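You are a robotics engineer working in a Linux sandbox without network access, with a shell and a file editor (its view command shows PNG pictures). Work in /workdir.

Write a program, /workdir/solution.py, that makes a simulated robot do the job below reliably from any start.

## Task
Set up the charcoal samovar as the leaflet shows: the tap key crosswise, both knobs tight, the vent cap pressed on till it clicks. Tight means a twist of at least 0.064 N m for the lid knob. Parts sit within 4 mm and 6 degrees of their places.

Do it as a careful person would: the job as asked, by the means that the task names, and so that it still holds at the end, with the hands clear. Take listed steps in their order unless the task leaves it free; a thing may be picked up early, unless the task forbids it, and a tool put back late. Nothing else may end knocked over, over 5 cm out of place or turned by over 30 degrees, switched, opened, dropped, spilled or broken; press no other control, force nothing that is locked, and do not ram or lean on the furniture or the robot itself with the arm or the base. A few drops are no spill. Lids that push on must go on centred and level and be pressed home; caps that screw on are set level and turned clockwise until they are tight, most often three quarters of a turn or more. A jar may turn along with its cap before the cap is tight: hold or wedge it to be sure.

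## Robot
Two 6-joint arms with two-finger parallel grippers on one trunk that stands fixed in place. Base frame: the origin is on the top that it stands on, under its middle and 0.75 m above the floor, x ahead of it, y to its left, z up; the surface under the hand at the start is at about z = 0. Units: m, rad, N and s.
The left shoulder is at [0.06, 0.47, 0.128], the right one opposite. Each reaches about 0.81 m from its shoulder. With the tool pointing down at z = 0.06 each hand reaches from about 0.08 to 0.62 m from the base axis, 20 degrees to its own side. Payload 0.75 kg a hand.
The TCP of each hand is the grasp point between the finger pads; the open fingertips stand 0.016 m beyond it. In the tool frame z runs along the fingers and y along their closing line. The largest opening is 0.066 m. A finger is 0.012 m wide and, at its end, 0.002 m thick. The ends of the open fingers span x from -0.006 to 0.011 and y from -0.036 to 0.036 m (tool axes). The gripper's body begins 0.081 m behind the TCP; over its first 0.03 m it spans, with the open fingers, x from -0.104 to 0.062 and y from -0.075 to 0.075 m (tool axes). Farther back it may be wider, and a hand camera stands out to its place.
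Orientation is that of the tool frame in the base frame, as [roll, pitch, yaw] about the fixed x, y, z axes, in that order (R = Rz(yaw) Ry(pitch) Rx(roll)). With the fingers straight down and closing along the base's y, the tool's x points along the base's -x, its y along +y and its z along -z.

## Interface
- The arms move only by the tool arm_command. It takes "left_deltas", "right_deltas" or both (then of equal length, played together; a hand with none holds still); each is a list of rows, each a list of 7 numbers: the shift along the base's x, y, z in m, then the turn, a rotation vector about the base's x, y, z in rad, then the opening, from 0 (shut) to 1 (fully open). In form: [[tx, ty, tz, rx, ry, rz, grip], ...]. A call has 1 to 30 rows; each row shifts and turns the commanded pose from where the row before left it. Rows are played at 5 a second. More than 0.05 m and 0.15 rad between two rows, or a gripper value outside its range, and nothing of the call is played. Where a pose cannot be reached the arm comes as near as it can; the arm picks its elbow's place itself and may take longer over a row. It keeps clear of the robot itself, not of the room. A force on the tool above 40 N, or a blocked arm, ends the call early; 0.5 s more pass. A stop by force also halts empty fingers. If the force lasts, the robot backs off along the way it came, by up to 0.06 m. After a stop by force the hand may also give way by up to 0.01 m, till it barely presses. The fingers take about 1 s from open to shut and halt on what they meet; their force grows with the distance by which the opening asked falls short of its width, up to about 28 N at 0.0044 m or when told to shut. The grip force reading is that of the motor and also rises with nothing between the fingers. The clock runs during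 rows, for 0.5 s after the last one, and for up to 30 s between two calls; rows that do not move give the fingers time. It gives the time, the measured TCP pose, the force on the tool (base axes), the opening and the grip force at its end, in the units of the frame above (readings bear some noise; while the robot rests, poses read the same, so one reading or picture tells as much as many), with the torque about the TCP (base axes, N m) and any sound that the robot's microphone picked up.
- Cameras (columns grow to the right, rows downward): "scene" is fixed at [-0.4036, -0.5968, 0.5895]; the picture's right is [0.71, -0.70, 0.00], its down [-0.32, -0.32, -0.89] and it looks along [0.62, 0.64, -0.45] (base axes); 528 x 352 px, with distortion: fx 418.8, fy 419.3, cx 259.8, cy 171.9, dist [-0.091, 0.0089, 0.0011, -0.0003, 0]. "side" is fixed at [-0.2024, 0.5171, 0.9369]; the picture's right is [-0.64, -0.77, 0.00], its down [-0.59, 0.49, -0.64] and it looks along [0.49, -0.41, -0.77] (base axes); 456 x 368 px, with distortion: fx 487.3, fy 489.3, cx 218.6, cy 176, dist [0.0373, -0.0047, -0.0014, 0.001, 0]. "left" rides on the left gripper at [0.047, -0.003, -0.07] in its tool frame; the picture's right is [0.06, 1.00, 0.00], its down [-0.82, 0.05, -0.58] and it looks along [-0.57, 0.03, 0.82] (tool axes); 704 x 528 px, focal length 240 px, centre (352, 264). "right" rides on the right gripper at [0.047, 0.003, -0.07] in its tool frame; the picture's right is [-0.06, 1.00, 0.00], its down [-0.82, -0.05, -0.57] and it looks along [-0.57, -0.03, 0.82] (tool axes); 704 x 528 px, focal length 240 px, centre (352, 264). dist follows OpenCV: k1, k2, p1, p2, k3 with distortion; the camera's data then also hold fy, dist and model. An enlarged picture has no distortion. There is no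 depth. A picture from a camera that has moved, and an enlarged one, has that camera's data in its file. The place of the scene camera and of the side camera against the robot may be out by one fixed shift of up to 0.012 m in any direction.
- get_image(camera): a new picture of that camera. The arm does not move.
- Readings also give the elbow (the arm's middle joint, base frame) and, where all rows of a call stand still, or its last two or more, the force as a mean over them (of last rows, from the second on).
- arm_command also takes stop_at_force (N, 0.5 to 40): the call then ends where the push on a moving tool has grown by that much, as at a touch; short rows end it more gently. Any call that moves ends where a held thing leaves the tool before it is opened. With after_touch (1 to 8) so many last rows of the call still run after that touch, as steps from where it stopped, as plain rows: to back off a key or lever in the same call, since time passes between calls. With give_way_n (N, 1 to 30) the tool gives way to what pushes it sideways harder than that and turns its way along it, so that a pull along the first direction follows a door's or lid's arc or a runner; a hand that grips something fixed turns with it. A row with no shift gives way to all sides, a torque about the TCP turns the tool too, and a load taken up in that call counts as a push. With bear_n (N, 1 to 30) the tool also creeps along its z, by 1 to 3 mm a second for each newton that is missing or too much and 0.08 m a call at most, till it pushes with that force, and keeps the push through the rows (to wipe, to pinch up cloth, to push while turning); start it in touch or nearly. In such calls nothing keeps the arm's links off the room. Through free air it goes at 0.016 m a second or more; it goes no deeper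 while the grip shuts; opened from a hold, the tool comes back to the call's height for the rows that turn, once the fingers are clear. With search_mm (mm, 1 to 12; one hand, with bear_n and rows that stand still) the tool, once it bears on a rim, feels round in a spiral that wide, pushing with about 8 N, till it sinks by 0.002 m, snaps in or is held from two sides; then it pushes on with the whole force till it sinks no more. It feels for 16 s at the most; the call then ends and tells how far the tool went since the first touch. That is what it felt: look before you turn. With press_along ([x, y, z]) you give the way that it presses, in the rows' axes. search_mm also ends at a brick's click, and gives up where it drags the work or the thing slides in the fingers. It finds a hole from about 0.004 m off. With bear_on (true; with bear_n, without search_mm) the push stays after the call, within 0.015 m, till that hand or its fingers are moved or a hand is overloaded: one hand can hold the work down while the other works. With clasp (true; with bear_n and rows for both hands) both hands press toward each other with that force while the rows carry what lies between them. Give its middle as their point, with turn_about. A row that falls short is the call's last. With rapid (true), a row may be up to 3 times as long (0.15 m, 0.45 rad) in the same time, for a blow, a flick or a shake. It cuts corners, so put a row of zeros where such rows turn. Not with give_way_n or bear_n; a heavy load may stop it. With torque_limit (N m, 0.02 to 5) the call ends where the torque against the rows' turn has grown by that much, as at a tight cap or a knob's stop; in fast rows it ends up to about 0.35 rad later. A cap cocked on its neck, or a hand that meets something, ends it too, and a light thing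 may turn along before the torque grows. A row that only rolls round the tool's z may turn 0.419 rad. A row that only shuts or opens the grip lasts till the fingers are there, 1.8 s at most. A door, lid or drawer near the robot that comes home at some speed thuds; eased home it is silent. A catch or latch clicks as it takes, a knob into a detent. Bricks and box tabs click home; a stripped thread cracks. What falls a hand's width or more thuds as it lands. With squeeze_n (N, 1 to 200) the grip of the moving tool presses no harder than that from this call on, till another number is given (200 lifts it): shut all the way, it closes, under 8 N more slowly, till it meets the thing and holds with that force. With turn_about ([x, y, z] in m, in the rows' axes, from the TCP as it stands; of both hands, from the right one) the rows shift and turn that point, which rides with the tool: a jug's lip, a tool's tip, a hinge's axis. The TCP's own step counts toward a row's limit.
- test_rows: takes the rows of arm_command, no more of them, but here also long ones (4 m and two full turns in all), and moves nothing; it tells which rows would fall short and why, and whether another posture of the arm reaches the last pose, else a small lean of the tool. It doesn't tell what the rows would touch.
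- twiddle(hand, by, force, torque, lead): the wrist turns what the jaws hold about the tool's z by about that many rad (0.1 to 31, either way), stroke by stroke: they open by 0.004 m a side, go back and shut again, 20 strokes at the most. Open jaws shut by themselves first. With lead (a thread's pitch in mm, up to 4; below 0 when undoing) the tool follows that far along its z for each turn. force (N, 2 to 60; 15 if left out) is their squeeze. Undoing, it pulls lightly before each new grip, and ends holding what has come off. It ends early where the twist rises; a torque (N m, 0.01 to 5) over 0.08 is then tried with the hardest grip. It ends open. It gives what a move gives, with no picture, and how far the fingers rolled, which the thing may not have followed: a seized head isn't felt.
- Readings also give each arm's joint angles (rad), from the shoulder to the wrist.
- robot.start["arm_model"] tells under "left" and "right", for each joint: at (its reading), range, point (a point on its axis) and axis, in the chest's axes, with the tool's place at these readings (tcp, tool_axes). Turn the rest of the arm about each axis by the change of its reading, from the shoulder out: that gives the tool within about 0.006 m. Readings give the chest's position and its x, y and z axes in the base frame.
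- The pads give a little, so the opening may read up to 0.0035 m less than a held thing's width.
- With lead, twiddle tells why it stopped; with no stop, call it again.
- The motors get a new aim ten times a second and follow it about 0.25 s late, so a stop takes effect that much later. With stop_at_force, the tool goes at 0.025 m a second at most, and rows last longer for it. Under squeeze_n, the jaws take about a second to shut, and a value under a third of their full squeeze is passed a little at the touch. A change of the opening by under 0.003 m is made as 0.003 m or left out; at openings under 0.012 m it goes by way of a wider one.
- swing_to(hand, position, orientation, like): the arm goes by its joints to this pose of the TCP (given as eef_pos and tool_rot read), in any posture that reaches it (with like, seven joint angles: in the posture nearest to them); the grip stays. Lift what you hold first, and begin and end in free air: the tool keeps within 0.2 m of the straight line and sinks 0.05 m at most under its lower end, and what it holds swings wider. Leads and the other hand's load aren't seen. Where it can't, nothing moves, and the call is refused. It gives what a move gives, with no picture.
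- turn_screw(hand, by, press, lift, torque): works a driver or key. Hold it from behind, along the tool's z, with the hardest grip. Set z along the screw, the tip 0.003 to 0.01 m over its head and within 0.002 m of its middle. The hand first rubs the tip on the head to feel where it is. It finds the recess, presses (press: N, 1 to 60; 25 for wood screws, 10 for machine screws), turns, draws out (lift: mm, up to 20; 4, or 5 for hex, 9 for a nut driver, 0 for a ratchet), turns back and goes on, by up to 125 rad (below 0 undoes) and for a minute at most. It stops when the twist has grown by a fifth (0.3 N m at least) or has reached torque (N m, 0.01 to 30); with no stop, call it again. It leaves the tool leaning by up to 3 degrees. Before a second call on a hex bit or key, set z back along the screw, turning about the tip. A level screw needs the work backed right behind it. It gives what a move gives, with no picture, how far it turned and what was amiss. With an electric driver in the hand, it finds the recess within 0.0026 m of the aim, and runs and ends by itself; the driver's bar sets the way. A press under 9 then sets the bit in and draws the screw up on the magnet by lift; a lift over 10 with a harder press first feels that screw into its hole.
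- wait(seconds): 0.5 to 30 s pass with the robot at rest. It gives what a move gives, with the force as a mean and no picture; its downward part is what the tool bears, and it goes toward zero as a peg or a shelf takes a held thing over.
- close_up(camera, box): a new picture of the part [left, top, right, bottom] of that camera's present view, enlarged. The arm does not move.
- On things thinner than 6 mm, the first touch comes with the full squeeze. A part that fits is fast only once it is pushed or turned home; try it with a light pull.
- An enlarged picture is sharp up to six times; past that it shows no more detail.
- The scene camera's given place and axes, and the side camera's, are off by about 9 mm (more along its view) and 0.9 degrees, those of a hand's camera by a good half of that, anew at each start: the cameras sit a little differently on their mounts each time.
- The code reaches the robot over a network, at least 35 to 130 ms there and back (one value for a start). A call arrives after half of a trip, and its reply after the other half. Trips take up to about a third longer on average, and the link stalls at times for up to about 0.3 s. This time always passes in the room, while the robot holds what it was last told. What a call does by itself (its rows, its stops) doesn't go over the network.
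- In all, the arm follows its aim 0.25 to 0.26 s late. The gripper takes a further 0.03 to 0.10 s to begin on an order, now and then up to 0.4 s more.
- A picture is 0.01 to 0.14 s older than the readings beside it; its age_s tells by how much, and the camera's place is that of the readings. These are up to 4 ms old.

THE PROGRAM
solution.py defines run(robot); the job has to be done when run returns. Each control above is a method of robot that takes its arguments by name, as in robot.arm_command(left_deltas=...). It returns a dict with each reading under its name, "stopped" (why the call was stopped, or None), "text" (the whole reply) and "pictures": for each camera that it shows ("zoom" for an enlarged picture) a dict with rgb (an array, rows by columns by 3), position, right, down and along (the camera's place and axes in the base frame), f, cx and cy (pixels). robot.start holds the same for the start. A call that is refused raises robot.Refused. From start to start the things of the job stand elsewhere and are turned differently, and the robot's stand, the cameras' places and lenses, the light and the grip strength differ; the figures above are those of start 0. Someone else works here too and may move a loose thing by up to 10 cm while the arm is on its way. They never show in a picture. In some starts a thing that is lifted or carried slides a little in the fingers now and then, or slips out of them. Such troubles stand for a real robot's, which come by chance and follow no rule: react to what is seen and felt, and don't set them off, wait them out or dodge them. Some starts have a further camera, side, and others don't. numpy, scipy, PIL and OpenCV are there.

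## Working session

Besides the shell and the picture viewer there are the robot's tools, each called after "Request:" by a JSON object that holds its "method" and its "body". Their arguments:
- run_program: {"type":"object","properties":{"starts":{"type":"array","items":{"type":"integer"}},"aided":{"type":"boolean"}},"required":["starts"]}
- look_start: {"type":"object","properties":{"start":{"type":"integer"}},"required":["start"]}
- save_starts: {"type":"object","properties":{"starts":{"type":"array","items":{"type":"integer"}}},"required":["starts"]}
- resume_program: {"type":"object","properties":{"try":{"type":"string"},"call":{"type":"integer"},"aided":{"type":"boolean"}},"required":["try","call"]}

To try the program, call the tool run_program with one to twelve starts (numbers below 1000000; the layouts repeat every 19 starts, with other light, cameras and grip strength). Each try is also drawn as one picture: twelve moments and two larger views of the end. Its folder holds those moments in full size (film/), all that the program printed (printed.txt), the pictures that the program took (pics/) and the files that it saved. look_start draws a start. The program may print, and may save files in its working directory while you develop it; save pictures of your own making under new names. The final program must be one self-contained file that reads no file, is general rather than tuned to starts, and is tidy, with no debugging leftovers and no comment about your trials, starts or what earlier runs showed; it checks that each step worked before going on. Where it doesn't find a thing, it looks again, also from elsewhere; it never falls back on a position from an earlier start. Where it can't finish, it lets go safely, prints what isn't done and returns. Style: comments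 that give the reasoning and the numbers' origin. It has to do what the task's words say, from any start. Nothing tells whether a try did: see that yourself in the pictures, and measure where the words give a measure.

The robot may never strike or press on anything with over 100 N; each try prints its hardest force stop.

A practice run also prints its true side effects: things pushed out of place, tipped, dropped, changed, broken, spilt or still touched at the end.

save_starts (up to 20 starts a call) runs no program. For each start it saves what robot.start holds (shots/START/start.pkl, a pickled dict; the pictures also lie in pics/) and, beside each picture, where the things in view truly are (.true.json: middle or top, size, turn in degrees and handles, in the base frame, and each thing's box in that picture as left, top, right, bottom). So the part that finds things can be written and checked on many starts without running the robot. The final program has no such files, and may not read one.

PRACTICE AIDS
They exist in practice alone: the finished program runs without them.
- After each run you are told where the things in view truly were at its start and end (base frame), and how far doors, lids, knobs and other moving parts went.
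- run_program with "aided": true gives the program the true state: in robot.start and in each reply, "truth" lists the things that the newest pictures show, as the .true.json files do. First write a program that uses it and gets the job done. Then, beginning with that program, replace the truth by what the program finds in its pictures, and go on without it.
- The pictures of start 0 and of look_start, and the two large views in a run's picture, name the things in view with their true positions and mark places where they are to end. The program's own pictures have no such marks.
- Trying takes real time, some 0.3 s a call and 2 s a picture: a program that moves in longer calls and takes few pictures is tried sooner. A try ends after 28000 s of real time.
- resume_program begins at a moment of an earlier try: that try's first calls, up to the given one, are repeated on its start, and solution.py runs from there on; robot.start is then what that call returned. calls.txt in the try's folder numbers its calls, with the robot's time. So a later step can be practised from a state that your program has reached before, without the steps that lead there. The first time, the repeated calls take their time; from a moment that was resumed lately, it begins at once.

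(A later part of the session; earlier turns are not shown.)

```bash
cd /workdir; ls runs | tail -14; wc -l src/*.py; cat src/d_motion.py
```

```text
053_start312
053_start316
053_start318
053_start320
054_start310
054_start399
054_start401
054_start406
054_start408
054_start409
054_start410
054_start412
054_start414
054_start416
   237 src/a_arm.py
   193 src/b_shapes.py
    87 src/c_parts.py
   169 src/d_motion.py
   388 src/e_vision.py
   121 src/f_world.py
   240 src/g_eyes.py
   251 src/h_plans.py
   299 src/i_hands.py
   205 src/j_job.py
  2190 total


# ---------------------------------------------------------------- moving the arms

class Body:
    """Sends motions to the robot and keeps track of what its motors were told."""

    def __init__(self, robot):
        self.robot = robot
        self.arms = [Arm(name, robot.start) for name in ("left", "right")]
        self.reply = robot.start
        self.clicked = False

    def other(self, arm):
        return self.arms[arm is self.arms[0]]

    def call(self, control, **arguments):
        self.reply = getattr(self.robot, control)(**arguments)
        for arm in self.arms:
            arm.read(self.reply)
        self.clicked |= any(sound in self.reply["text"].partition("heard:")[2] for sound in ("snap", "click"))
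        return self.reply

    def sync(self, arm):
        """Rows only add to a commanded pose that is never reported. Set it outright (in free air)."""
        T = arm.nominal(arm.aim)
        with contextlib.suppress(self.robot.Refused):
            self.call("swing_to", hand=arm.name, position=T[:3, 3].tolist(),
                      orientation=Rotation.from_matrix(T[:3, :3]).as_euler("xyz").tolist(),
                      like=np.insert(arm.aim * arm.signs, 2, 0).tolist())
            arm.sure = True

    def play(self, arm, aims, rest=0, test=False, **options):
        """Play one row for each set of joint aims, then rest for so many rows. Tells what stopped it, if anything."""
        aims = np.vstack([arm.aim, *aims, *[aims[-1]] * rest])
        for aim, spare in zip(aims[1:], leeway(arm, aims[1:], arm.gap)):
            if spare < 0:  # the robot would fall short of this one, so it gives way, straight off the trunk
                out = unit(arm.nominal(aim)[:3, 3] * [1, 1, 0])
                aim += np.linalg.solve(arm.jacobian(aim), np.r_[-1.2 * spare * out, 0, 0, 0])
        poses = arm.nominal(aims)
        rows = np.c_[between(poses[:-1], poses[1:]).round(9), np.full(len(aims) - 1, arm.opening)]
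        for first in range(0, len(rows), 30):
            deltas = {arm.name + "_deltas": rows[first:first + 30].tolist()}
            if test and "fall short" in (verdict := self.robot.test_rows(**deltas)["text"]):
                return verdict
            reply = self.call("arm_command", **deltas, **options)
            arm.aim = aims[min(first + 30, len(rows))]
            # Sag and friction leave a joint up to 0.1 rad off its aim; a nearly straight elbow makes more of them.
            astray = "out of reach" in reply["text"] or (abs(arm.q - arm.aim) > [0.2, 0.25, 0.4, 0.2, 0.25, 0.2]).any()
            log('  lag', self.robot.n, (arm.q - arm.aim) * 100, arm.q * 100) if abs(arm.q - arm.aim).max() > 0.15 and not reply["stopped"] else 0  # DEV
            if reply["stopped"] or astray:
                arm.aim, arm.slack, arm.sure = arm.q.copy(), np.zeros(6), False
                return reply["stopped"] or "it fell short"
        return None

    def insist(self, arm, aims, rest=2, **options):
        stopped = self.play(arm, aims, rest, **options)
        if stopped:
            raise Trouble(f"the {arm.name} arm was stopped: {stopped}")

    def follow(self, arm, path):
        """Go straight, in joint space, from corner to corner of the path, at 0.15 m/s or 0.65 rad/s."""
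        if not arm.sure:
            self.sync(arm)
        aims = []
        for a, b in zip([arm.q, *path], path):
            poses = arm.nominal(np.linspace(a, b, 31))
            steps = np.linalg.norm(between(poses[:-1], poses[1:]).reshape(-1, 2, 3), axis=2)
            clock = np.r_[0, np.cumsum((steps / [0.03, 0.13]).max(1).clip(abs(b - a).max() / 30 / 0.15 + 1e-9))]
            shares = np.interp(np.linspace(0, clock[-1], int(clock[-1]) + 2), clock, np.linspace(0, 1, 31))
            # The first row takes up the friction. With the last, repeated, it lets the arm catch up at a corner.
            aims += [arm.lead(a + share * (b - a), np.sign(b - a)) for share in [*shares, 1]]
        self.insist(arm, aims, rest=1, test=True)
        arm.slack = np.sign(b - a)

    def step(self, arm, step, rows):
        """Move the joints by this much. One that turns back first has its friction band to cross."""
        arm.gauge()
        before, band = arm.q, arm.band(arm.q)
        cross = 0.85 * np.where(step != 0, np.sign(step) - arm.slack, 0) * band
        self.insist(arm, arm.aim + cross + np.linspace(0, 1, rows + 1)[1:, None] * step)
        went = arm.q - before
        arm.slack = np.where(abs(went) > 1.5e-3, np.sign(went), (arm.slack + (cross + step - went) / band).clip(-1, 1))

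    def nudge(self, arm, goal, tip, slop, lax=np.zeros(3)):
        """A small step that brings the tip (a pose in the tool frame) nearer to where the goal puts it.

        Every joint that moves adds its own scatter, so only those move that are worth it, and
        none if all is as good as the slop (sideways, in height, in angle) asks. Tells if any did.
        Scatter along the direction lax counts little.
        """
        arm.gauge()
        weight = 1 / np.repeat(slop, (2, 1, 3))
        miss = between(arm.tool() @ tip, goal @ tip) * weight
        J, band = arm.jacobian(arm.q + arm.errors[:6], tip) * weight[:, None], arm.band(arm.q)
        harm = np.vstack([J[:3] - 0.8 * np.outer(lax, lax) @ J[:3], J[3:]])

        def cost(step):
            # A joint's aim comes in steps of 1.5 mrad, and its band is known to about a seventh.
            scatter = (step != 0) * (1.2e-3 + 0.15 * abs(np.sign(step) - arm.slack) * band + 0.04 * abs(step))
            return ((miss - J @ step) ** 2).sum() + ((harm * scatter) ** 2).sum()

        damping = np.diag(0.1 ** -2 + 0.07 ** 2 * (harm ** 2).sum(0))
        steps = [np.linalg.solve((J * some).T @ (J * some) + damping, (J * some).T @ miss)
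                 for some in itertools.product((0, 1), repeat=6)]
        step = min(steps, key=cost)
        if cost(step) > cost(steps[0]) - 1:
            return False
        self.step(arm, step, 1 + int(abs(step).max() / 0.015))
        return True

    def settle(self, arm, goal, tip=np.eye(4), within=0.4 * MM):
        """Come to rest at the goal: first in angle, since turning upsets the place, then in place.

        Where the arm is too unsteady for that, it asks less and less, so as to end on a good step.
        """
        easy = arm.aim
        for slop in np.array([(3 * MM, 3 * MM, 0.4 * DEG), (within, 2 * within, 0.4 * DEG)]):
            for tries in range(16):
                if not self.nudge(arm, goal, tip, slop * 1.2 ** max(0, tries - 3)):
                    break
                if arm.force > 30:  # more than friction shows: it has met something
                    log('  settle met', self.robot.n, arm.force)
                    return self.insist(arm, [easy])

    def glide(self, arm, goal, tip=np.eye(4), stride=0.012, last=2 * MM):
        """Go straight to the tool pose goal in ever shorter steps. Tells if it got there."""
        first = arm.tool() @ tip
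        way = between(first, goal @ tip)
        scale = np.array([1, 1, 1, 0.1, 0.1, 0.1])  # a turn counts as its arc at 0.1 m
        length = np.linalg.norm(way * scale)
        done, stalls = 0.0, 0
        while done < length - 0.7 * last:
            if not stalls:
                easy = arm.aim
            ahead = min(length, done + (2 * MM if stalls else np.clip(0.5 * (length - done), last, stride)))
            pose = moved(first, way * ahead / length) @ inv(tip)
            q = arm.solve(pose, spare=0.05)
            if not np.isfinite(q).all():
                return False
            if ahead - done > 4 * MM:
                self.step(arm, np.where(abs(q - arm.q) > 2e-3, q - arm.q, 0), 1 + int((ahead - done) / (6 * MM)))
            else:
                self.nudge(arm, pose, tip, (0.4 * MM, 0.4 * MM, 0.3 * DEG), way[:3] / length)
            now = (between(first, arm.tool() @ tip) * scale) @ (way * scale) / length
            trace('   glide', ahead * 1e3, now * 1e3, between(pose @ tip, arm.tool() @ tip) * 1e3, arm.slack)
            stalls = stalls + 1 if now - done < 0.25 * (ahead - done) else 0
            done = now
            if stalls == 4 or (stalls and arm.force > 25):
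                self.insist(arm, [easy])  # don't go on leaning on what is in the way
                return False
        return True

    def roll(self, arm, angle, pace, **options):
        """Turn only the last joint, to this angle, by pace (rad) a row. Tells what stopped it, if anything."""
        aims = np.tile(arm.aim, (int(abs(angle - arm.aim[5]) / pace) + 2, 1))
        aims[:, 5] = np.linspace(arm.aim[5], angle, len(aims))
        arm.slack[5] = np.sign(angle - arm.aim[5])
        return self.play(arm, aims[1:], rest=1, **options)

    def bear(self, arm, force):
        """Push down by this much more (N): the joints are springs, so each aim moves by its share of the load."""
        self.insist(arm, [arm.aim - force * arm.jacobian(arm.q)[2] / arm.STIFFNESS])

    def grip(self, arm, gap):
        """Open to this gap, or shut (0); the gap that came of it."""
        arm.opening = float(min(gap / FULL_GAP, 1))
        self.play(arm, [arm.aim], rest=2, squeeze_n=28)
        return arm.gap
```

```bash
cd /workdir; for s in 399 401 416; do echo == $s; grep -n "lag\|fall short\|mishap" runs/054_start$s/log.txt | head -20; done
```

```text
== 399
286:  lag 1854 [  0.1  12.3 -22.9   0.1  12.8   3.3] [ 93.5  54.6  23.9  30.4 188.7 264.3]
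289:Mishap: the right arm was stopped: right hand would fall short: row 1 (row 1: the arm is stretched; short by 0.017 m and 0.017 rad; another posture of the arm reaches the last pose)
290:  lag 1862 [ -0.   13.5 -25.1   0.   13.6   3.5] [ 93.4  55.7  21.8  30.4 189.5 264.6]
291:  lag 1863 [ -0.   13.5 -25.    0.   13.6   3.5] [ 93.4  55.7  21.8  30.4 189.5 264.6]
292:Mishap: the right arm was stopped: right hand would fall short: row 1 (row 1: the arm is stretched; short by 0.018 m and 0.017 rad; another posture of the arm reaches the last pose)
293:  lag 1865 [ -0.   13.5 -25.    0.1  13.6   3.5] [ 93.4  55.8  21.8  30.4 189.5 264.6]
294:  lag 1866 [ -0.1  13.5 -25.    0.2  13.6   3.6] [ 93.3  55.8  21.8  30.5 189.5 264.6]
295:Mishap: the right arm was stopped: right hand would fall short: row 1 (row 1: the arm is stretched; short by 0.018 m and 0.017 rad; another posture of the arm reaches the last pose)
296:  lag 1868 [ -0.   13.5 -25.    0.2  13.7   3.5] [ 93.3  55.8  21.9  30.5 189.6 264.6]
297:  lag 1869 [ -0.1  13.5 -25.    0.2  13.7   3.5] [ 93.3  55.8  21.9  30.5 189.6 264.5]
298:Mishap: the right arm was stopped: right hand would fall short: row 1 (row 1: the arm is stretched; short by 0.018 m and 0.017 rad; another posture of the arm reaches the last pose)
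299:  lag 1871 [ -0.1  13.6 -25.    0.1  13.6   3.6] [ 93.3  55.8  21.8  30.4 189.6 264.7]
300:  lag 1872 [ -0.1  13.6 -25.    0.1  13.6   3.6] [ 93.3  55.9  21.8  30.4 189.6 264.7]
301:Mishap: the right arm was stopped: right hand would fall short: row 1 (row 1: the arm is stretched; short by 0.018 m and 0.017 rad; another posture of the arm reaches the last pose)
302:  lag 1874 [ -0.1  13.6 -25.    0.1  13.6   3.6] [ 93.3  55.9  21.8  30.4 189.5 264.7]
303:  lag 1875 [ -0.1  13.6 -25.    0.1  13.6   3.6] [ 93.3  55.9  21.8  30.4 189.5 264.6]
304:Mishap: the right arm was stopped: right hand would fall short: row 1 (row 1: the arm is stretched; short by 0.017 m and 0.017 rad; another posture of the arm reaches the last pose)
306:  lag 1877 [ -0.1  13.7 -25.    0.1  13.6   3.6] [ 93.3  55.9  21.8  30.4 189.5 264.6]
307:  lag 1878 [ -0.1  13.7 -25.    0.1  13.6   3.6] [ 93.3  55.9  21.8  30.4 189.5 264.6]
== 401
248:  lag 1425 [  0.5  10.5 -20.   -3.1  10.5   7.5] [ 98.3  63.7  25.3  47.7 146.5 266.3]
251:Mishap: the right arm was stopped: right hand would fall short: row 1 (row 1: the arm is stretched; short by 0.012 m and 0.017 rad; another posture of the arm reaches the last pose)
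252:  lag 1433 [  0.6  12.9 -23.6  -3.   12.3   8.4] [ 98.4  66.   21.7  47.8 148.2 267.2]
253:  lag 1434 [  0.6  12.8 -23.5  -3.   12.2   8.4] [ 98.4  66.   21.8  47.8 148.1 267.2]
254:Mishap: the right arm was stopped: right hand would fall short: row 1 (row 1: the arm is stretched; short by 0.012 m and 0.0 rad; another posture of the arm reaches the last pose)
255:  lag 1436 [  0.6  12.8 -23.5  -3.   12.2   8.5] [ 98.4  66.   21.8  47.7 148.1 267.3]
256:  lag 1437 [  0.6  12.9 -23.5  -3.   12.2   8.5] [ 98.4  66.1  21.8  47.7 148.1 267.3]
257:Mishap: the right arm was stopped: right hand would fall short: row 1 (row 1: the arm is stretched; short by 0.012 m and 0.017 rad; another posture of the arm reaches the last pose)
258:  lag 1439 [  0.6  12.8 -23.3  -3.   12.1   8.4] [ 98.4  66.   22.   47.7 148.  267.3]
259:  lag 1440 [  0.6  12.8 -23.3  -3.   12.2   8.4] [ 98.4  66.   22.   47.8 148.1 267.2]
260:Mishap: the right arm was stopped: right hand would fall short: row 1 (row 1: the arm is stretched; short by 0.011 m and 0.0 rad; another posture of the arm reaches the last pose)
261:  lag 1442 [  0.6  12.9 -23.3  -3.   12.2   8.4] [ 98.4  66.1  22.   47.8 148.1 267.2]
262:  lag 1443 [  0.6  12.9 -23.3  -3.   12.2   8.4] [ 98.4  66.1  22.   47.8 148.1 267.2]
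263:Mishap: the right arm was stopped: right hand would fall short: row 1 (row 1: the arm is stretched; short by 0.012 m and 0.0 rad; another posture of the arm reaches the last pose)
264:  lag 1445 [  0.6  12.9 -23.3  -3.   12.2   8.4] [ 98.4  66.1  22.   47.8 148.1 267.2]
265:  lag 1446 [  0.6  12.9 -23.2  -3.   12.1   8.4] [ 98.4  66.1  22.1  47.8 148.  267.2]
266:Mishap: the right arm was stopped: right hand would fall short: row 1 (row 1: the arm is stretched; short by 0.011 m and 0.0 rad; another posture of the arm reaches the last pose)
268:  lag 1448 [  0.7  12.8 -23.1  -3.   12.    8.4] [ 98.5  66.   22.2  47.8 148.  267.2]
269:  lag 1449 [  0.7  12.8 -23.1  -3.   12.    8.4] [ 98.5  66.   22.2  47.8 147.9 267.2]
== 416
238:Mishap: the right arm was stopped: right hand would fall short: row 1 (row 1: the arm is stretched; short by 0.015 m and 0.035 rad; another posture of the arm reaches the last pose)
239:Mishap: the right arm was stopped: right hand would fall short: row 1 (row 1: the arm is stretched; short by 0.015 m and 0.017 rad; another posture of the arm reaches the last pose)
240:Mishap: the right arm was stopped: right hand would fall short: row 1 (row 1: the arm is stretched; short by 0.015 m and 0.017 rad; another posture of the arm reaches the last pose)
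241:Mishap: the right arm was stopped: right hand would fall short: row 1 (row 1: the arm is stretched; short by 0.015 m and 0.017 rad; another posture of the arm reaches the last pose)
242:Mishap: the right arm was stopped: right hand would fall short: row 1 (row 1: the arm is stretched; short by 0.014 m and 0.017 rad; another posture of the arm reaches the last pose)
243:Mishap: the right arm was stopped: right hand would fall short: row 1 (row 1: the arm is stretched; short by 0.015 m and 0.017 rad; another posture of the arm reaches the last pose)
```

```bash
cd /workdir; cat src/a_arm.py; sed -n 270,292p runs/054_start399/log.txt | cut -c1-260; echo; sed -n 225,240p runs/054_start416/log.txt | cut -c1-260
```

```text
"""Sets up the charcoal samovar as its leaflet shows.

The arms are soft and read their own place wrongly by degrees, so all is done by sight:

1. Both hand cameras survey the table. Features that their pictures share give the arms' errors.
2. Each part is found by its colour, and measured by fitting its shape to the edges in close-ups.
3. A planner picks the hand and a grasp that suits both where the part lies and where it goes.
   If there is none, the part is set down on the board on the way and taken anew.
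4. While one hand holds a part over its seat, the other looks at both from the side.
5. For screwing and pressing, the free hand holds the samovar by a handle.
6. Every step is checked in new close-ups, and begun again if it went wrong.

Units are m, rad and N, except that the sizes of shapes are in mm.
"""

import contextlib
import copy
import itertools

import cv2
import numpy as np
from scipy.spatial import ConvexHull
from scipy.spatial.transform import Rotation

MM = 1e-3
DEG = np.pi / 180
UP = np.array([0.0, 0.0, 1.0])
DOWN = np.diag([-1.0, 1.0, -1.0, 1.0])  # fingers straight down, closing along y
FULL_GAP = 0.066


class Trouble(Exception):
    """A step went wrong in a way that a fresh look and another try may mend."""


# ---------------------------------------------------------------- poses (4 x 4 matrices)

def shift(*p):
    T = np.eye(4)
    T[:3, 3] = p if len(p) == 3 else p[0]
    return T


def turn(vector):
    T = np.eye(4)
    T[:3, :3] = Rotation.from_rotvec(vector).as_matrix()
    return T


def about(axis, angle):
    """The turn about the x, y or z axis (0, 1, 2); many angles give many poses."""
    angle = np.asarray(angle, float)
    T = np.zeros(angle.shape + (4, 4))
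    i, j = (axis + 1) % 3, (axis + 2) % 3
    T[..., axis, axis] = T[..., 3, 3] = 1
    T[..., i, i] = T[..., j, j] = np.cos(angle)
    T[..., j, i], T[..., i, j] = np.sin(angle), -np.sin(angle)
    return T


def inv(T):
    return np.linalg.inv(T)


def apply(T, points):
    return np.asarray(points, float) @ T[:3, :3].T + T[:3, 3]


def unit(v):
    return v / np.maximum(np.linalg.norm(v, axis=-1, keepdims=True), 1e-12)


def wrap(angle):
    return (angle + np.pi) % (2 * np.pi) - np.pi


def between(A, B):
    """The shift and the rotation vector that take pose A to pose B, in base axes."""
    rotation = Rotation.from_matrix(B[..., :3, :3] @ np.swapaxes(A[..., :3, :3], -1, -2))
    return np.concatenate([B[..., :3, 3] - A[..., :3, 3], rotation.as_rotvec()], -1)


def moved(T, step):
    """The converse of between."""
    return shift(T[:3, 3] + step[:3]) @ turn(step[3:]) @ shift(-T[:3, 3]) @ T


def aligning(a, b):
    """The shortest turn that takes direction a to direction b."""
    axis = np.cross(a, b)
    if np.linalg.norm(axis) < 1e-9:
        axis = np.cross(a, [0.6, 0.8, 0.01])
    return turn(unit(axis) * np.arccos(np.clip(unit(a) @ unit(b), -1, 1)))


def levelled(T, pivot):
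    """The pose set upright, about a point given in its own frame."""
    return shift(apply(T, pivot)) @ about(2, yaw_of(T)) @ shift(-pivot)


def tilt_of(T):
    return np.arccos(np.clip(T[2, 2], -1, 1))


def yaw_of(T):
    return np.arctan2(T[1, 0] - T[0, 1], T[0, 0] + T[1, 1])


# ---------------------------------------------------------------- one arm

class Arm:
    """Kinematics of one arm, as its motors read (nominal) and as it truly stands (tool)."""

    STIFFNESS = np.array([43, 265, 227, 10, 37, 13])  # N m/rad
    # The hand cameras' stated places in the tool frame, with more digits than the data sheet's.
    CAMERA = {"left": shift(0.0473, -0.0028, -0.0700) @ turn([-0.4908, -0.4618, 1.4599]),
              "right": shift(0.0473, 0.0030, -0.0704) @ turn([-0.4695, -0.4983, 1.5747])}

    def __init__(self, name, start):
        self.name = name
        model = start["arm_model"][name]
        joints = [0, 1, 3, 4, 5, 6]  # the third of the seven listed joints is rigid
        point, at = np.array(model["point"]), np.array(model["at"])
        # One arm is the other's mirror image: its waist and both rolls count the other way.
        mirror = np.sign(model["axis"][0][2])
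        self.signs = np.array([mirror, 1, 1, mirror, 1, mirror])
        self.mirror = np.where([1, 0, 0, 1, 0, 1], np.sign(point[1][1]), 1)
        self.shoulder = point[1] + start["chest position"]
        upper = point[3] - point[1]
        self.upper = np.linalg.norm(upper)
        self.crank = np.arctan2(upper @ np.cross(model["axis"][1], UP), upper[2]) - at[1]
        self.fore = np.linalg.norm(point[5] - point[3])
        self.hand = np.linalg.norm(model["tcp"] - point[5])
        # Stay off the stops, and off the straight elbow and wrist, where a pose no longer
        # tells the joints where to go.
        self.low, self.high = (np.array(model["range"])[joints] + [0.09, -0.09]).T
        self.low[2], self.low[4] = self.crank + 0.2, 0.2
        self.errors = np.zeros(17)
        self.cast = np.zeros(3)    # of its camera's colours
        self.read(start)
        self.aim = self.q.copy()   # the joint angles that the motors are told
        self.sure = False          # whether that is known exactly
        self.slack = np.zeros(6)   # where each aim lies in its friction band, -1 to 1
        self.opening = 1.0
        self.held = None

    def chain(self, q):
        """Frames of the elbow, the wrist and the tool for one or many sets of joint angles."""
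        q = np.moveaxis(np.asarray(q), -1, 0)
        elbow = (shift(self.shoulder) @ about(2, q[0]) @ about(1, q[1] + self.crank)
                 @ shift(0, 0, self.upper))
        wrist = elbow @ about(1, q[2] - self.crank) @ shift(0, 0, self.fore) @ about(2, q[3])
        return elbow, wrist, wrist @ about(1, q[4]) @ about(2, q[5]) @ shift(0, 0, self.hand)

    def nominal(self, q):
        return self.chain(q)[2]

    def base(self, errors):
        return (shift(self.shoulder + errors[12:15]) @ turn([*errors[15:17], 0])
                @ shift(-self.shoulder))

    def tool(self, q=None, errors=None):
        """The true tool pose. errors: 6 joint zeros, 6 of the camera's mount, 5 of the base."""
        errors = self.errors if errors is None else errors
        return self.base(errors) @ self.nominal((self.q if q is None else q) + errors[:6])

    def mount(self, errors=None):
        errors = self.errors if errors is None else errors
        return moved(self.CAMERA[self.name], errors[6:12])

    def solve(self, T, spare=0):
        """Joint angles for one or many true tool poses; NaN where a joint is more than spare out of its range."""
        T = inv(self.base(self.errors)) @ T
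        x, y, z = np.moveaxis(T[..., :3, 3] - self.hand * T[..., :3, 2] - self.shoulder, -1, 0)
        waist, out = np.arctan2(y, x), np.hypot(x, y)
        cosine = (out ** 2 + z ** 2 - self.upper ** 2 - self.fore ** 2) / (2 * self.upper * self.fore)
        bend = np.arccos(np.clip(cosine, -1, 1))
        lean = np.arctan2(out, z) - np.arctan2(self.fore * np.sin(bend),
                                               self.upper + self.fore * np.cos(bend))
        M = about(1, -lean - bend) @ about(2, -waist) @ T
        q = np.stack([waist, lean - self.crank, bend + self.crank,
                      np.arctan2(M[..., 1, 2], M[..., 0, 2]), np.arccos(np.clip(M[..., 2, 2], -1, 1)),
                      np.arctan2(M[..., 2, 1], -M[..., 2, 0])], -1) - self.errors[:6]
        return np.where(((q >= self.low - spare) & (q <= self.high + spare)).all(-1, keepdims=True), q, np.nan)

    def fold(self, q):
        """How near the gripper's housing, which stands out to one side, swings to the forearm's axis."""
        back = np.transpose([*itertools.product((-0.055, -0.08, -0.11), (-0.027, 0, 0.027), [self.hand - 0.138])])
        x, y, z = np.moveaxis((about(1, q[..., 4]) @ about(2, q[..., 5]))[..., :3, :3] @ back, -2, 0)
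        return np.sqrt(x ** 2 + y ** 2 + np.maximum(z + 0.06, 0) ** 2).min(-1)

    def strain(self, q):
        """A cost for postures that leave a joint too little travel for corrections."""
        return (4 * np.maximum(0, 0.25 - np.minimum(q - self.low, self.high - q)).sum(-1)
                + 100 * np.maximum(0, 0.055 - self.fold(q)))

    def overhang(self, q):
        """How far out from the shoulder the hand's weight hangs."""
        return np.linalg.norm((apply(self.nominal(q), [0, 0, -0.12]) - self.shoulder)[:2])

    def band(self, q):
        """Half the width of the band in which each joint's friction holds it against its motor (rad).

        Bands and sag were measured by moving the joints to and fro. The shoulder's grow with its load.
        """
        return np.array([2.5, 5.5 + 28 * self.overhang(q), 7, 4, 4.5, 4]) * 1e-3

    def lead(self, q, slack):
        """The aims at which the joints stand at q with this slack."""
        return q + self.band(q) * slack - np.array([0, 60 * self.overhang(q) - 5, 8.5, 0, 0, 0]) * 1e-3

    def gauge(self):
        """Mend the shoulder's slack by how far it lags: its band is wide enough to show that to a third.

        As the elbow straightens, the robot's aims for it scatter, and the shoulder's by half as
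        much the other way. That drops out of the sum.
        """
        lag = self.aim - self.lead(self.q, self.slack)
        wrong = (lag[1] + lag[2] / 2) / self.band(self.q)[1]
        self.slack[1] = np.clip(self.slack[1] + wrong - np.clip(wrong, -0.3, 0.3), -1, 1)

    def jacobian(self, q, tail=np.eye(4)):
        return between(self.nominal(q) @ tail, self.nominal(q + 1e-5 * np.eye(6)) @ tail).T / 1e-5

    def refined(self, q, pose, tail=np.eye(4)):
        """Joint readings come in steps of 1.5 mrad; a reported pose is finer and mends them."""
        weight = np.array([1 / 0.15e-3] * 3 + [1 / 0.4e-3] * 3)
        J = self.jacobian(q, tail) * weight[:, None]
        miss = between(self.nominal(q) @ tail, pose) * weight
        return q + np.linalg.solve(J.T @ J + np.eye(6) / 1e-3 ** 2, J.T @ miss)

    def read(self, reply):
        pose = shift(reply[self.name + "_eef_pos"])
        pose[:3, :3] = Rotation.from_euler("xyz", reply[self.name + "_tool_rot"]).as_matrix()
        self.q = self.refined(np.delete(reply[self.name + "_joint angles"], 2) * self.signs, pose)
        self.gap = reply[self.name + "_finger_gap"]
        self.force = np.linalg.norm(reply[self.name + "_contact_force"])  # up to 15 N of it is friction
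 hover [-0.1 -0.5  0.5 -7.4 -6.6 -0.9]
 down [  0.9  -0.8  -1.7   9.7 -16.   -4.8]
 base crown [ 0.3  0.1 -0.3  1.1  6.9 -0. ] 0.7
 locate teapot [ 0.2  1.2 -0.8 11.9 -3.5  3. ] 0.66
 miss [-1.3  1.9  1.2] 0.73
 base crown [  0.4  -0.1  -0.1  -0.3 -20.1   0.1] 0.7
 locate teapot [  0.1  -1.8  -0.8  -6.2 -16.    3.9] 0.62
check teapot [-0.9  0.8  0.5] 0.31 0.67
 offsets [-1.1  0.9] [-1.  -0.4]
Done: put the teapot on
saved s11 at call 1825 t 3205.1
 inspect teapot lid [ 166.  -299.7   24. ] 0.16 0.83
teapot lid 18.0 [309.2 -27.6 316.4] right True 2.7 lean 30.0 [48. 48.]
 sight teapot lid [-0.4 -0.1 -0.5  1.4  3.  -0. ] 0.97
 at [ 0.1 -0.4  0.3  1.4 -4.9 -2.9]
 gap 16.4
  lag 1854 [  0.1  12.3 -22.9   0.1  12.8   3.3] [ 93.5  54.6  23.9  30.4 188.7 264.3]
 base teapot [-0.5  1.1  0.4  1.3  4.7  0.9] 0.76
 locate teapot lid [ 0.3 -0.1  0.6  6.  -0.2  0. ] 0.79
Mishap: the right arm was stopped: right hand would fall short: row 1 (row 1: the arm is stretched; short by 0.017 m and 0.017 rad; another posture of the arm reaches the last pose)
  lag 1862 [ -0.   13.5 -25.1   0.   13.6   3.5] [ 93.4  55.7  21.8  30.4 189.5 264.6]
  lag 1863 [ -0.   13.5 -25.    0.   13.6   3.5] [ 93.4  55.7  21.8  30.4 189.5 264.6]
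Mishap: the right arm was stopped: right hand would fall short: row 1 (row 1: the arm is stretched; short by 0.018 m and 0.017 rad; another posture of the arm reaches the last pose)

 locate crown [ 1.4  0.8 -3.2 -1.9 -1.9 -0. ] 0.78
check crown [ 0.1 -0.4  0.5] 0.33 0
 offsets [-0.  -0.3] [-0.  -0.3]
Done: put the crown on
saved s10 at call 1419 t 2432.1
 recount teapot lid 0.41
 inspect teapot [ 324.4 -203.6   48.4] 0.69 0.64
teapot 53.8 [360.4  82.5 251.2] right True 4.12 lean 50.0 [66. 66.]
 sight teapot [ 0.  -0.5 -0.3  0.6  0.3  1.8] 0.58
 at [-0.3 -0.2  1.1  4.2  2.  -1.2]
 gap 53.0
 base crown [ 0.6  0.  -0.7  1.8 -1.5  0. ] 0.7
 locate teapot [ -1.8   1.4  -3.8 -13.5  27.8  18.8] 0.54
Mishap: the right arm was stopped: right hand would fall short: row 1 (row 1: the arm is stretched; short by 0.015 m and 0.035 rad; another posture of the arm reaches the last pose)
Mishap: the right arm was stopped: right hand would fall short: row 1 (row 1: the arm is stretched; short by 0.015 m and 0.017 rad; another posture of the arm reaches the last pose)
Mishap: the right arm was stopped: right hand would fall short: row 1 (row 1: the arm is stretched; short by 0.015 m and 0.017 rad; another posture of the arm reaches the last pose)
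```

```bash
cd /workdir; cat src/h_plans.py
```

```text
# ---------------------------------------------------------------- choosing grasps

LIFT = 0.035  # a part first goes straight up by this much: the key's stem clears its stand


class Seat:
    """Where a part belongs: on which thing, and where in that thing's frame.

    The last depth of the way down leads it in. All parts stand parallel to the samovar.
    """

    def __init__(self, base, offset, depth, aside=(0, 0)):
        self.base, self.offset, self.depth = base, offset, depth
        self.aside = aside  # within the seat's play, along the samovar's x and y
        self.rise = depth + 0.012

    def pose(self, world):
        samovar = world.things[SAMOVAR.name].pose
        place = apply(world.things[self.base].pose, self.offset)
        return shift(place - samovar[:3, 3]) @ samovar @ shift(*self.aside, 0)


class Grasps:
    """All ways to hold a part: with the closing line across its axis or, to get a small one out of a corner, along it.

    Each is the tool's pose in the part's frame. Those of one group differ only by a turn of the
    part that leaves it looking the same, so a part taken with one may be set down with another.
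    """

    def __init__(self, part):
        self.part, rows = part, []
        bearings, skin = np.arange(0, 360, 15), part.skin(part.radius / 8)
        most = 175 if tilt_of(part.pose) > 110 * DEG else 105  # one that has toppled over offers its underside
        grips = [(np.eye(4), range(-most, most + 1, 5), *grip) for grip in part.grips]
        if part.radius < 0.025:
            grips.append((about(0, np.pi / 2), (0, 5, 10), part.centre[2] / MM, 2 * part.centre[2] / MM, 6))
        for across, leans, height, width, cost, *allowed in grips:
            fingers = finger_points(width * MM)
            # The pads' middle line is 2.5 mm off the TCP. Deep grips are firmer, shallow ones reach lower.
            for lean, depth, bearing in itertools.product(leans, (7, 10, 13), allowed or bearings):
                pose = (about(2, bearing * DEG) @ shift(0, 0, height * MM) @ across @ about(1, lean * DEG) @ DOWN
                        @ shift(-2.5 * MM, 0, -depth * MM))
                points = apply(inv(pose), skin)
                points[:, 1] = abs(points[:, 1]) - width * MM / 2
                if min(FINGER.distance(points, MM).min(), part.at(inv(pose)).distance(fingers, MM).min()) > -0.6 * MM:
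                    rows.append((pose, width * MM, cost + abs(lean) / 45 + (depth - 7) / 8,
                                 hash((height, lean, depth, bearing % part.symmetry))))
        self.poses, self.widths, self.costs, self.groups = map(np.array, zip(*rows))


class Station:
    """A place where an arm takes a part or sets it down, and what each grasp costs there."""

    BACK = 0.035  # the hand comes and goes along its fingers by this much

    def __init__(self, world, arm, grasps, pose, rise, graze=0):
        self.world, self.arm, self.grasps, self.pose = world, arm, grasps, pose
        self.rise = rise    # the part goes up or comes down by this much
        self.graze = graze  # in a tight corner, the fingers may come this much nearer to fixed things
        tools = pose @ grasps.poses
        self.qs = arm.solve(np.array([tools, tools @ shift(0, 0, -0.01), tools @ shift(0, 0, -self.BACK),
                                      shift(0, 0, rise) @ tools]))
        self.rough = np.where(abs(self.qs - self.qs[0]).max((0, 2)) < 0.7, arm.strain(self.qs).max(0), np.inf)
        self.known = {}

    def best(self, members):
        """The least cost among these grasps of one group, the grasp, and the gap to open to."""
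        members = members[np.isfinite(self.rough[members])]
        key = self.grasps.groups[members[0]]
            self.known[key] = self.weigh(members)

    def weigh(self, members):
        world, arm, part = self.world, self.arm, self.grasps.part
        width, options = self.grasps.widths[members[0]], []
        about_it = world.imagine(part.at(self.pose))
        for gap in sorted({min(FULL_GAP, width + extra) for extra in (0.008, 0.016, 0.03)}):
            room = about_it.clearance(arm, self.qs[:3, members].reshape(-1, 6), gap, alone=True, graze=self.graze)
            room = room.reshape(3, -1)
            free = (room > 1.3 * MM).all(0)
            members, room = members[free], room[:, free]
            spare = leeway(arm, [arm.lead(q, 0) for q in self.qs[0, members]], gap) if len(members) else np.zeros(0)
            costs = self.rough[members] + tightness(room).sum(0) + np.maximum(0, 3 - spare / MM)
            options += [(cost, k, gap) for cost, k, fits in zip(costs, members, spare > -1 * MM) if fits]
            if not len(members):
                break
        for cost, k, gap in sorted(options)[:6]:
            held = part.at(inv(self.grasps.poses[k]))
            shut = world.clearance(arm, self.qs[0, k], width, None, [part.name], True, self.graze)[0]
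            lifted = world.clearance(arm, self.qs[3, k], width, held, [part.name], True, 3 * self.graze)[0]
            if not self.rise or (shut > 0.5 * MM and lifted > 4 * MM):
                return cost, k, gap
        return np.inf, None, None


def tightness(room):
    return 3 * MM / (room + 1 * MM)


class Move:
    """One carry of a part: the arm, the grasp, where it goes, the gaps at both ends."""

    def __init__(self, cost, start, end, taken, put):
        grasps = start.grasps
        self.cost, self.part, self.arm, self.width = cost, grasps.part, start.arm, grasps.widths[taken[1]]
        self.grasp = grasps.poses[taken[1]]
        self.goal = end.pose @ grasps.poses[put[1]] @ inv(self.grasp)
        self.lift, self.gaps = start.rise, (taken[2], put[2])


def best_move(starts, ends):
    """The cheapest carry from one station to the other (given for each arm), or None."""
    best = None
    for start, end in zip(starts, ends):
        grasps = start.grasps
        groups = [np.flatnonzero(grasps.groups == group) for group in np.intersect1d(
            *[grasps.groups[np.isfinite(station.rough)] for station in (start, end)])]
        bounds = [grasps.costs[g[0]] + start.rough[g].min() + end.rough[g].min()
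                  + 5 * tightness(min(0.012, (FULL_GAP - grasps.widths[g[0]]) / 2)) for g in groups]
        found, (new, known) = 0, sorted((start, end), key=lambda station: len(station.known))
        for k in np.argsort(bounds):
            if best and (bounds[k] > best.cost or found > 12):
                break
            if any(np.isinf(station.best(groups[k])[0]) for station in (known, new)):
                continue
            taken, put = start.best(groups[k]), end.best(groups[k])
            cost = grasps.costs[groups[k][0]] + taken[0] + put[0]
            found += 1
            if cost < (best.cost if best else np.inf):
                best = Move(cost, start, end, taken, put)
    return best


def stations(world, grasps, pose, rise, graze=0):
    return [Station(world, arm, grasps, pose, rise, graze) for arm in world.arms]


def detour(world, starts, ends=None):
    """The best carry to a free spot of the board, where the part is stood up or laid another way round."""
    grasps, board, options = starts[0].grasps, world.things[BOARD.name], []
    part = grasps.part
    skin, tilt = part.skin(part.radius / 6), tilt_of(part.pose)
    for tries in range(120):
        # One that is upside down can only be laid on its side at first.
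        lie = about(1, np.pi / 2) if tilt > 150 * DEG else part.pose if tries % 2 and tilt > 60 * DEG else np.eye(4)
        lie = about(2, world.random.uniform(-np.pi, np.pi)) @ shift(-apply(lie, part.centre)) @ lie
        points = apply(lie, skin)
        foot = abs(points[points[:, 2] < points[:, 2].min() + 3 * MM, :2]).max(0)
        place = world.random.uniform(-1, 1, 2) * (BOARD_HALF - foot - 0.015)
        spot = board.pose @ shift(*place, -points[:, 2].min()) @ lie
        if min(thing.distance(apply(spot, skin)).min() for thing in world.blinds(part.name)) > 0.025:
            there = stations(world, grasps, spot, LIFT, starts[0].graze)
            move = best_move(starts, there)
            if move:
                onward = best_move(there, ends) if ends else move  # without one, it will need yet another spot
                options.append((move.cost + (onward.cost if onward else 100)
                                + 3 * np.linalg.norm(spot[:3, 3] - part.middle), move))
            if sum(cost < 100 for cost, _ in options) == 4:
                break
    return min(options, key=lambda option: option[0])[1] if options else None


def plan(world, part, goal, rise):
    """The next carry on the part's way to its goal, and whether it gets it there.

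    If no grasp fits both ends, the part goes in another way round, to be turned there, or else by a detour.
    If it can't be taken at all, a neighbour has to make room.
    """
    grasps = Grasps(part)
    ends = stations(world, grasps, goal, rise)
    for graze in (0, 3.5 * MM):
        starts = stations(world, grasps, part.pose, max(LIFT, rise), graze)
        for start, tried in itertools.product(starts, world.tried):  # a grasp that has failed here may fail again
            apart = between(tried, part.pose @ grasps.poses) / np.repeat([0.02, 20 * DEG], 3)
            start.rough += 1.5 * (np.linalg.norm(apart, axis=1) < 1)
        for angles in [(0,)] if part.round else [(0,), (-30, 30), (-60, 60), (-90, 90)]:
            moves = [best_move(starts, stations(world, grasps, goal @ about(2, angle * DEG), rise) if angle else ends)
                     for angle in angles]
            if any(moves):
                return min(filter(None, moves), key=lambda move: move.cost), True
        if move := detour(world, starts, ends):
            return move, False
    for other in world.loose(part.name):
        freed = stations(world.imagine(other.at(shift(UP))), grasps, part.pose, LIFT)
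        if best_move(freed, freed) and (move := detour(world, stations(world, Grasps(other), other.pose, LIFT))):
            return move, False
    raise Trouble(f"no grasp takes the {part.name} to its place")


def raking(world, part):
    """How shut fingertips, let down behind a part that lies against the trunk, best draw it off.

    Returns the arm, the tool's pose behind the part and the stroke; None if there is no room for that.
    """
    random, outward = world.random, np.arctan2(part.middle[1], part.middle[0])
    tips = part.middle + random.uniform([-0.025, -0.025, -0.004], [0.025, 0.025, 0.002], (50000, 3))
    apart, nearer = part.distance(tips), part.distance(tips + around(2 * MM, outward, 0))
    tips = tips[(abs(apart - 4.5 * MM) < 1 * MM) & (nearer < apart - 1.1 * MM)]  # just behind it
    strokes = around(0.028, outward + random.uniform(-0.6, 0.6, len(tips)), 0)
    # Of the strokes that would run well into the part, take those that begin farthest from the trunk.
    biting = np.flatnonzero(np.min([part.distance(tips + share * strokes) for share in (0.2, 0.3, 0.4)], 0) < 0)
    some = biting[np.argsort(-TRUNK.distance(tips[biting]))[:5]].repeat(300)
    bearing, lean, roll = random.uniform([-1.3, 0.3, -np.pi], [1.3, 0.8, np.pi], (len(some), 3)).T
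    tools = about(2, outward + bearing) @ about(1, lean) @ about(2, roll) @ DOWN
    tools[:, :3, 3] = tips[some] - tools[:, :3, :3] @ [2.5 * MM, 0, 0.016]
    options = []
    for arm, (tool, stroke) in itertools.product(world.arms, zip(tools, strokes[some])):
        qs = arm.solve(np.array([shift(step) @ tool for step in (0 * UP, 0.025 * UP, stroke, stroke + 0.025 * UP)]))
        if (np.isfinite(qs).all() and part.distance(apply(tool, finger_points(0))).min() > 0
                and world.clearance(arm, qs, 0, None, [part.name], True, 3.5 * MM).min() > 2 * MM
                and world.clearance(arm, qs[3], 0.03, alone=True)[0] > 6 * MM):
            spare = leeway(arm, [arm.lead(q, 0) for q in qs], 0).min()
            options.append((arm.strain(qs).max() - min(spare / MM, 4), arm, tool, stroke))
    log('raking', len(some), len(options), sorted(o[0] for o in options)[:1])
    return min(options, key=lambda option: option[0])[1:] if options else None


def plumb(arm, point):
    """Joint angles that put the TCP at a point, pointing down as steeply as the arm's reach allows."""
    x, y, _ = point - arm.shoulder
    for lean in np.arange(0, 25, 0.5) * DEG:
        q = arm.solve(shift(point) @ about(2, np.arctan2(y, x)) @ about(1, -lean) @ DOWN)
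        if q[2] > arm.low[2] + 0.1:
            return q
    raise Trouble(f"the {arm.name} arm can't reach there from above")


def handle_grasp(world, arm):
    """The arm's grasp of the samovar by the nearer handle, and its gap. It leaves the room above the lid free."""
    place = shift(-0.03, 0.104 * np.sign(arm.shoulder[1]), 0.152) @ about(1, np.pi / 2)
    grasps, pose = Grasps(HANDLE), world.things["samovar"].pose @ place
    station = Station(world, arm, grasps, pose, 0)
    station.rough += 5 * np.linalg.norm((place @ grasps.poses)[:, :3, 2] - [0, -np.sign(place[1, 3]), -0.4], axis=1)
    _, k, gap = station.weigh(np.argsort(station.rough)[:min(300, np.isfinite(station.rough).sum())])
    if k is None:
        raise Trouble(f"the {arm.name} hand has no room at the samovar's handle")
    return place @ grasps.poses[k], gap


def stroke_range(world, arm, knob):
    """The widest range of the wrist's roll in which fingers round the knob pass the chimney and all else."""
    rolls = np.arange(-2.6, 2.61, 0.1)
    qs = np.c_[np.tile(plumb(arm, apply(knob.pose, [0, 0, 0.03]))[:5], (len(rolls), 1)), rolls]
    free = world.clearance(arm, qs, 0.031, without=[knob.name]) > 3.5 * MM
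    runs = [run for run in np.split(rolls[free], np.flatnonzero(np.diff(rolls[free]) > 0.15) + 1) if len(run) > 7]
    if not runs:
        raise Trouble(f"the {arm.name} hand has no room to turn the {knob.name}")
    return max(runs, key=lambda run: len(run) - 3 * abs(run.mean()))[[0, -1]]
```

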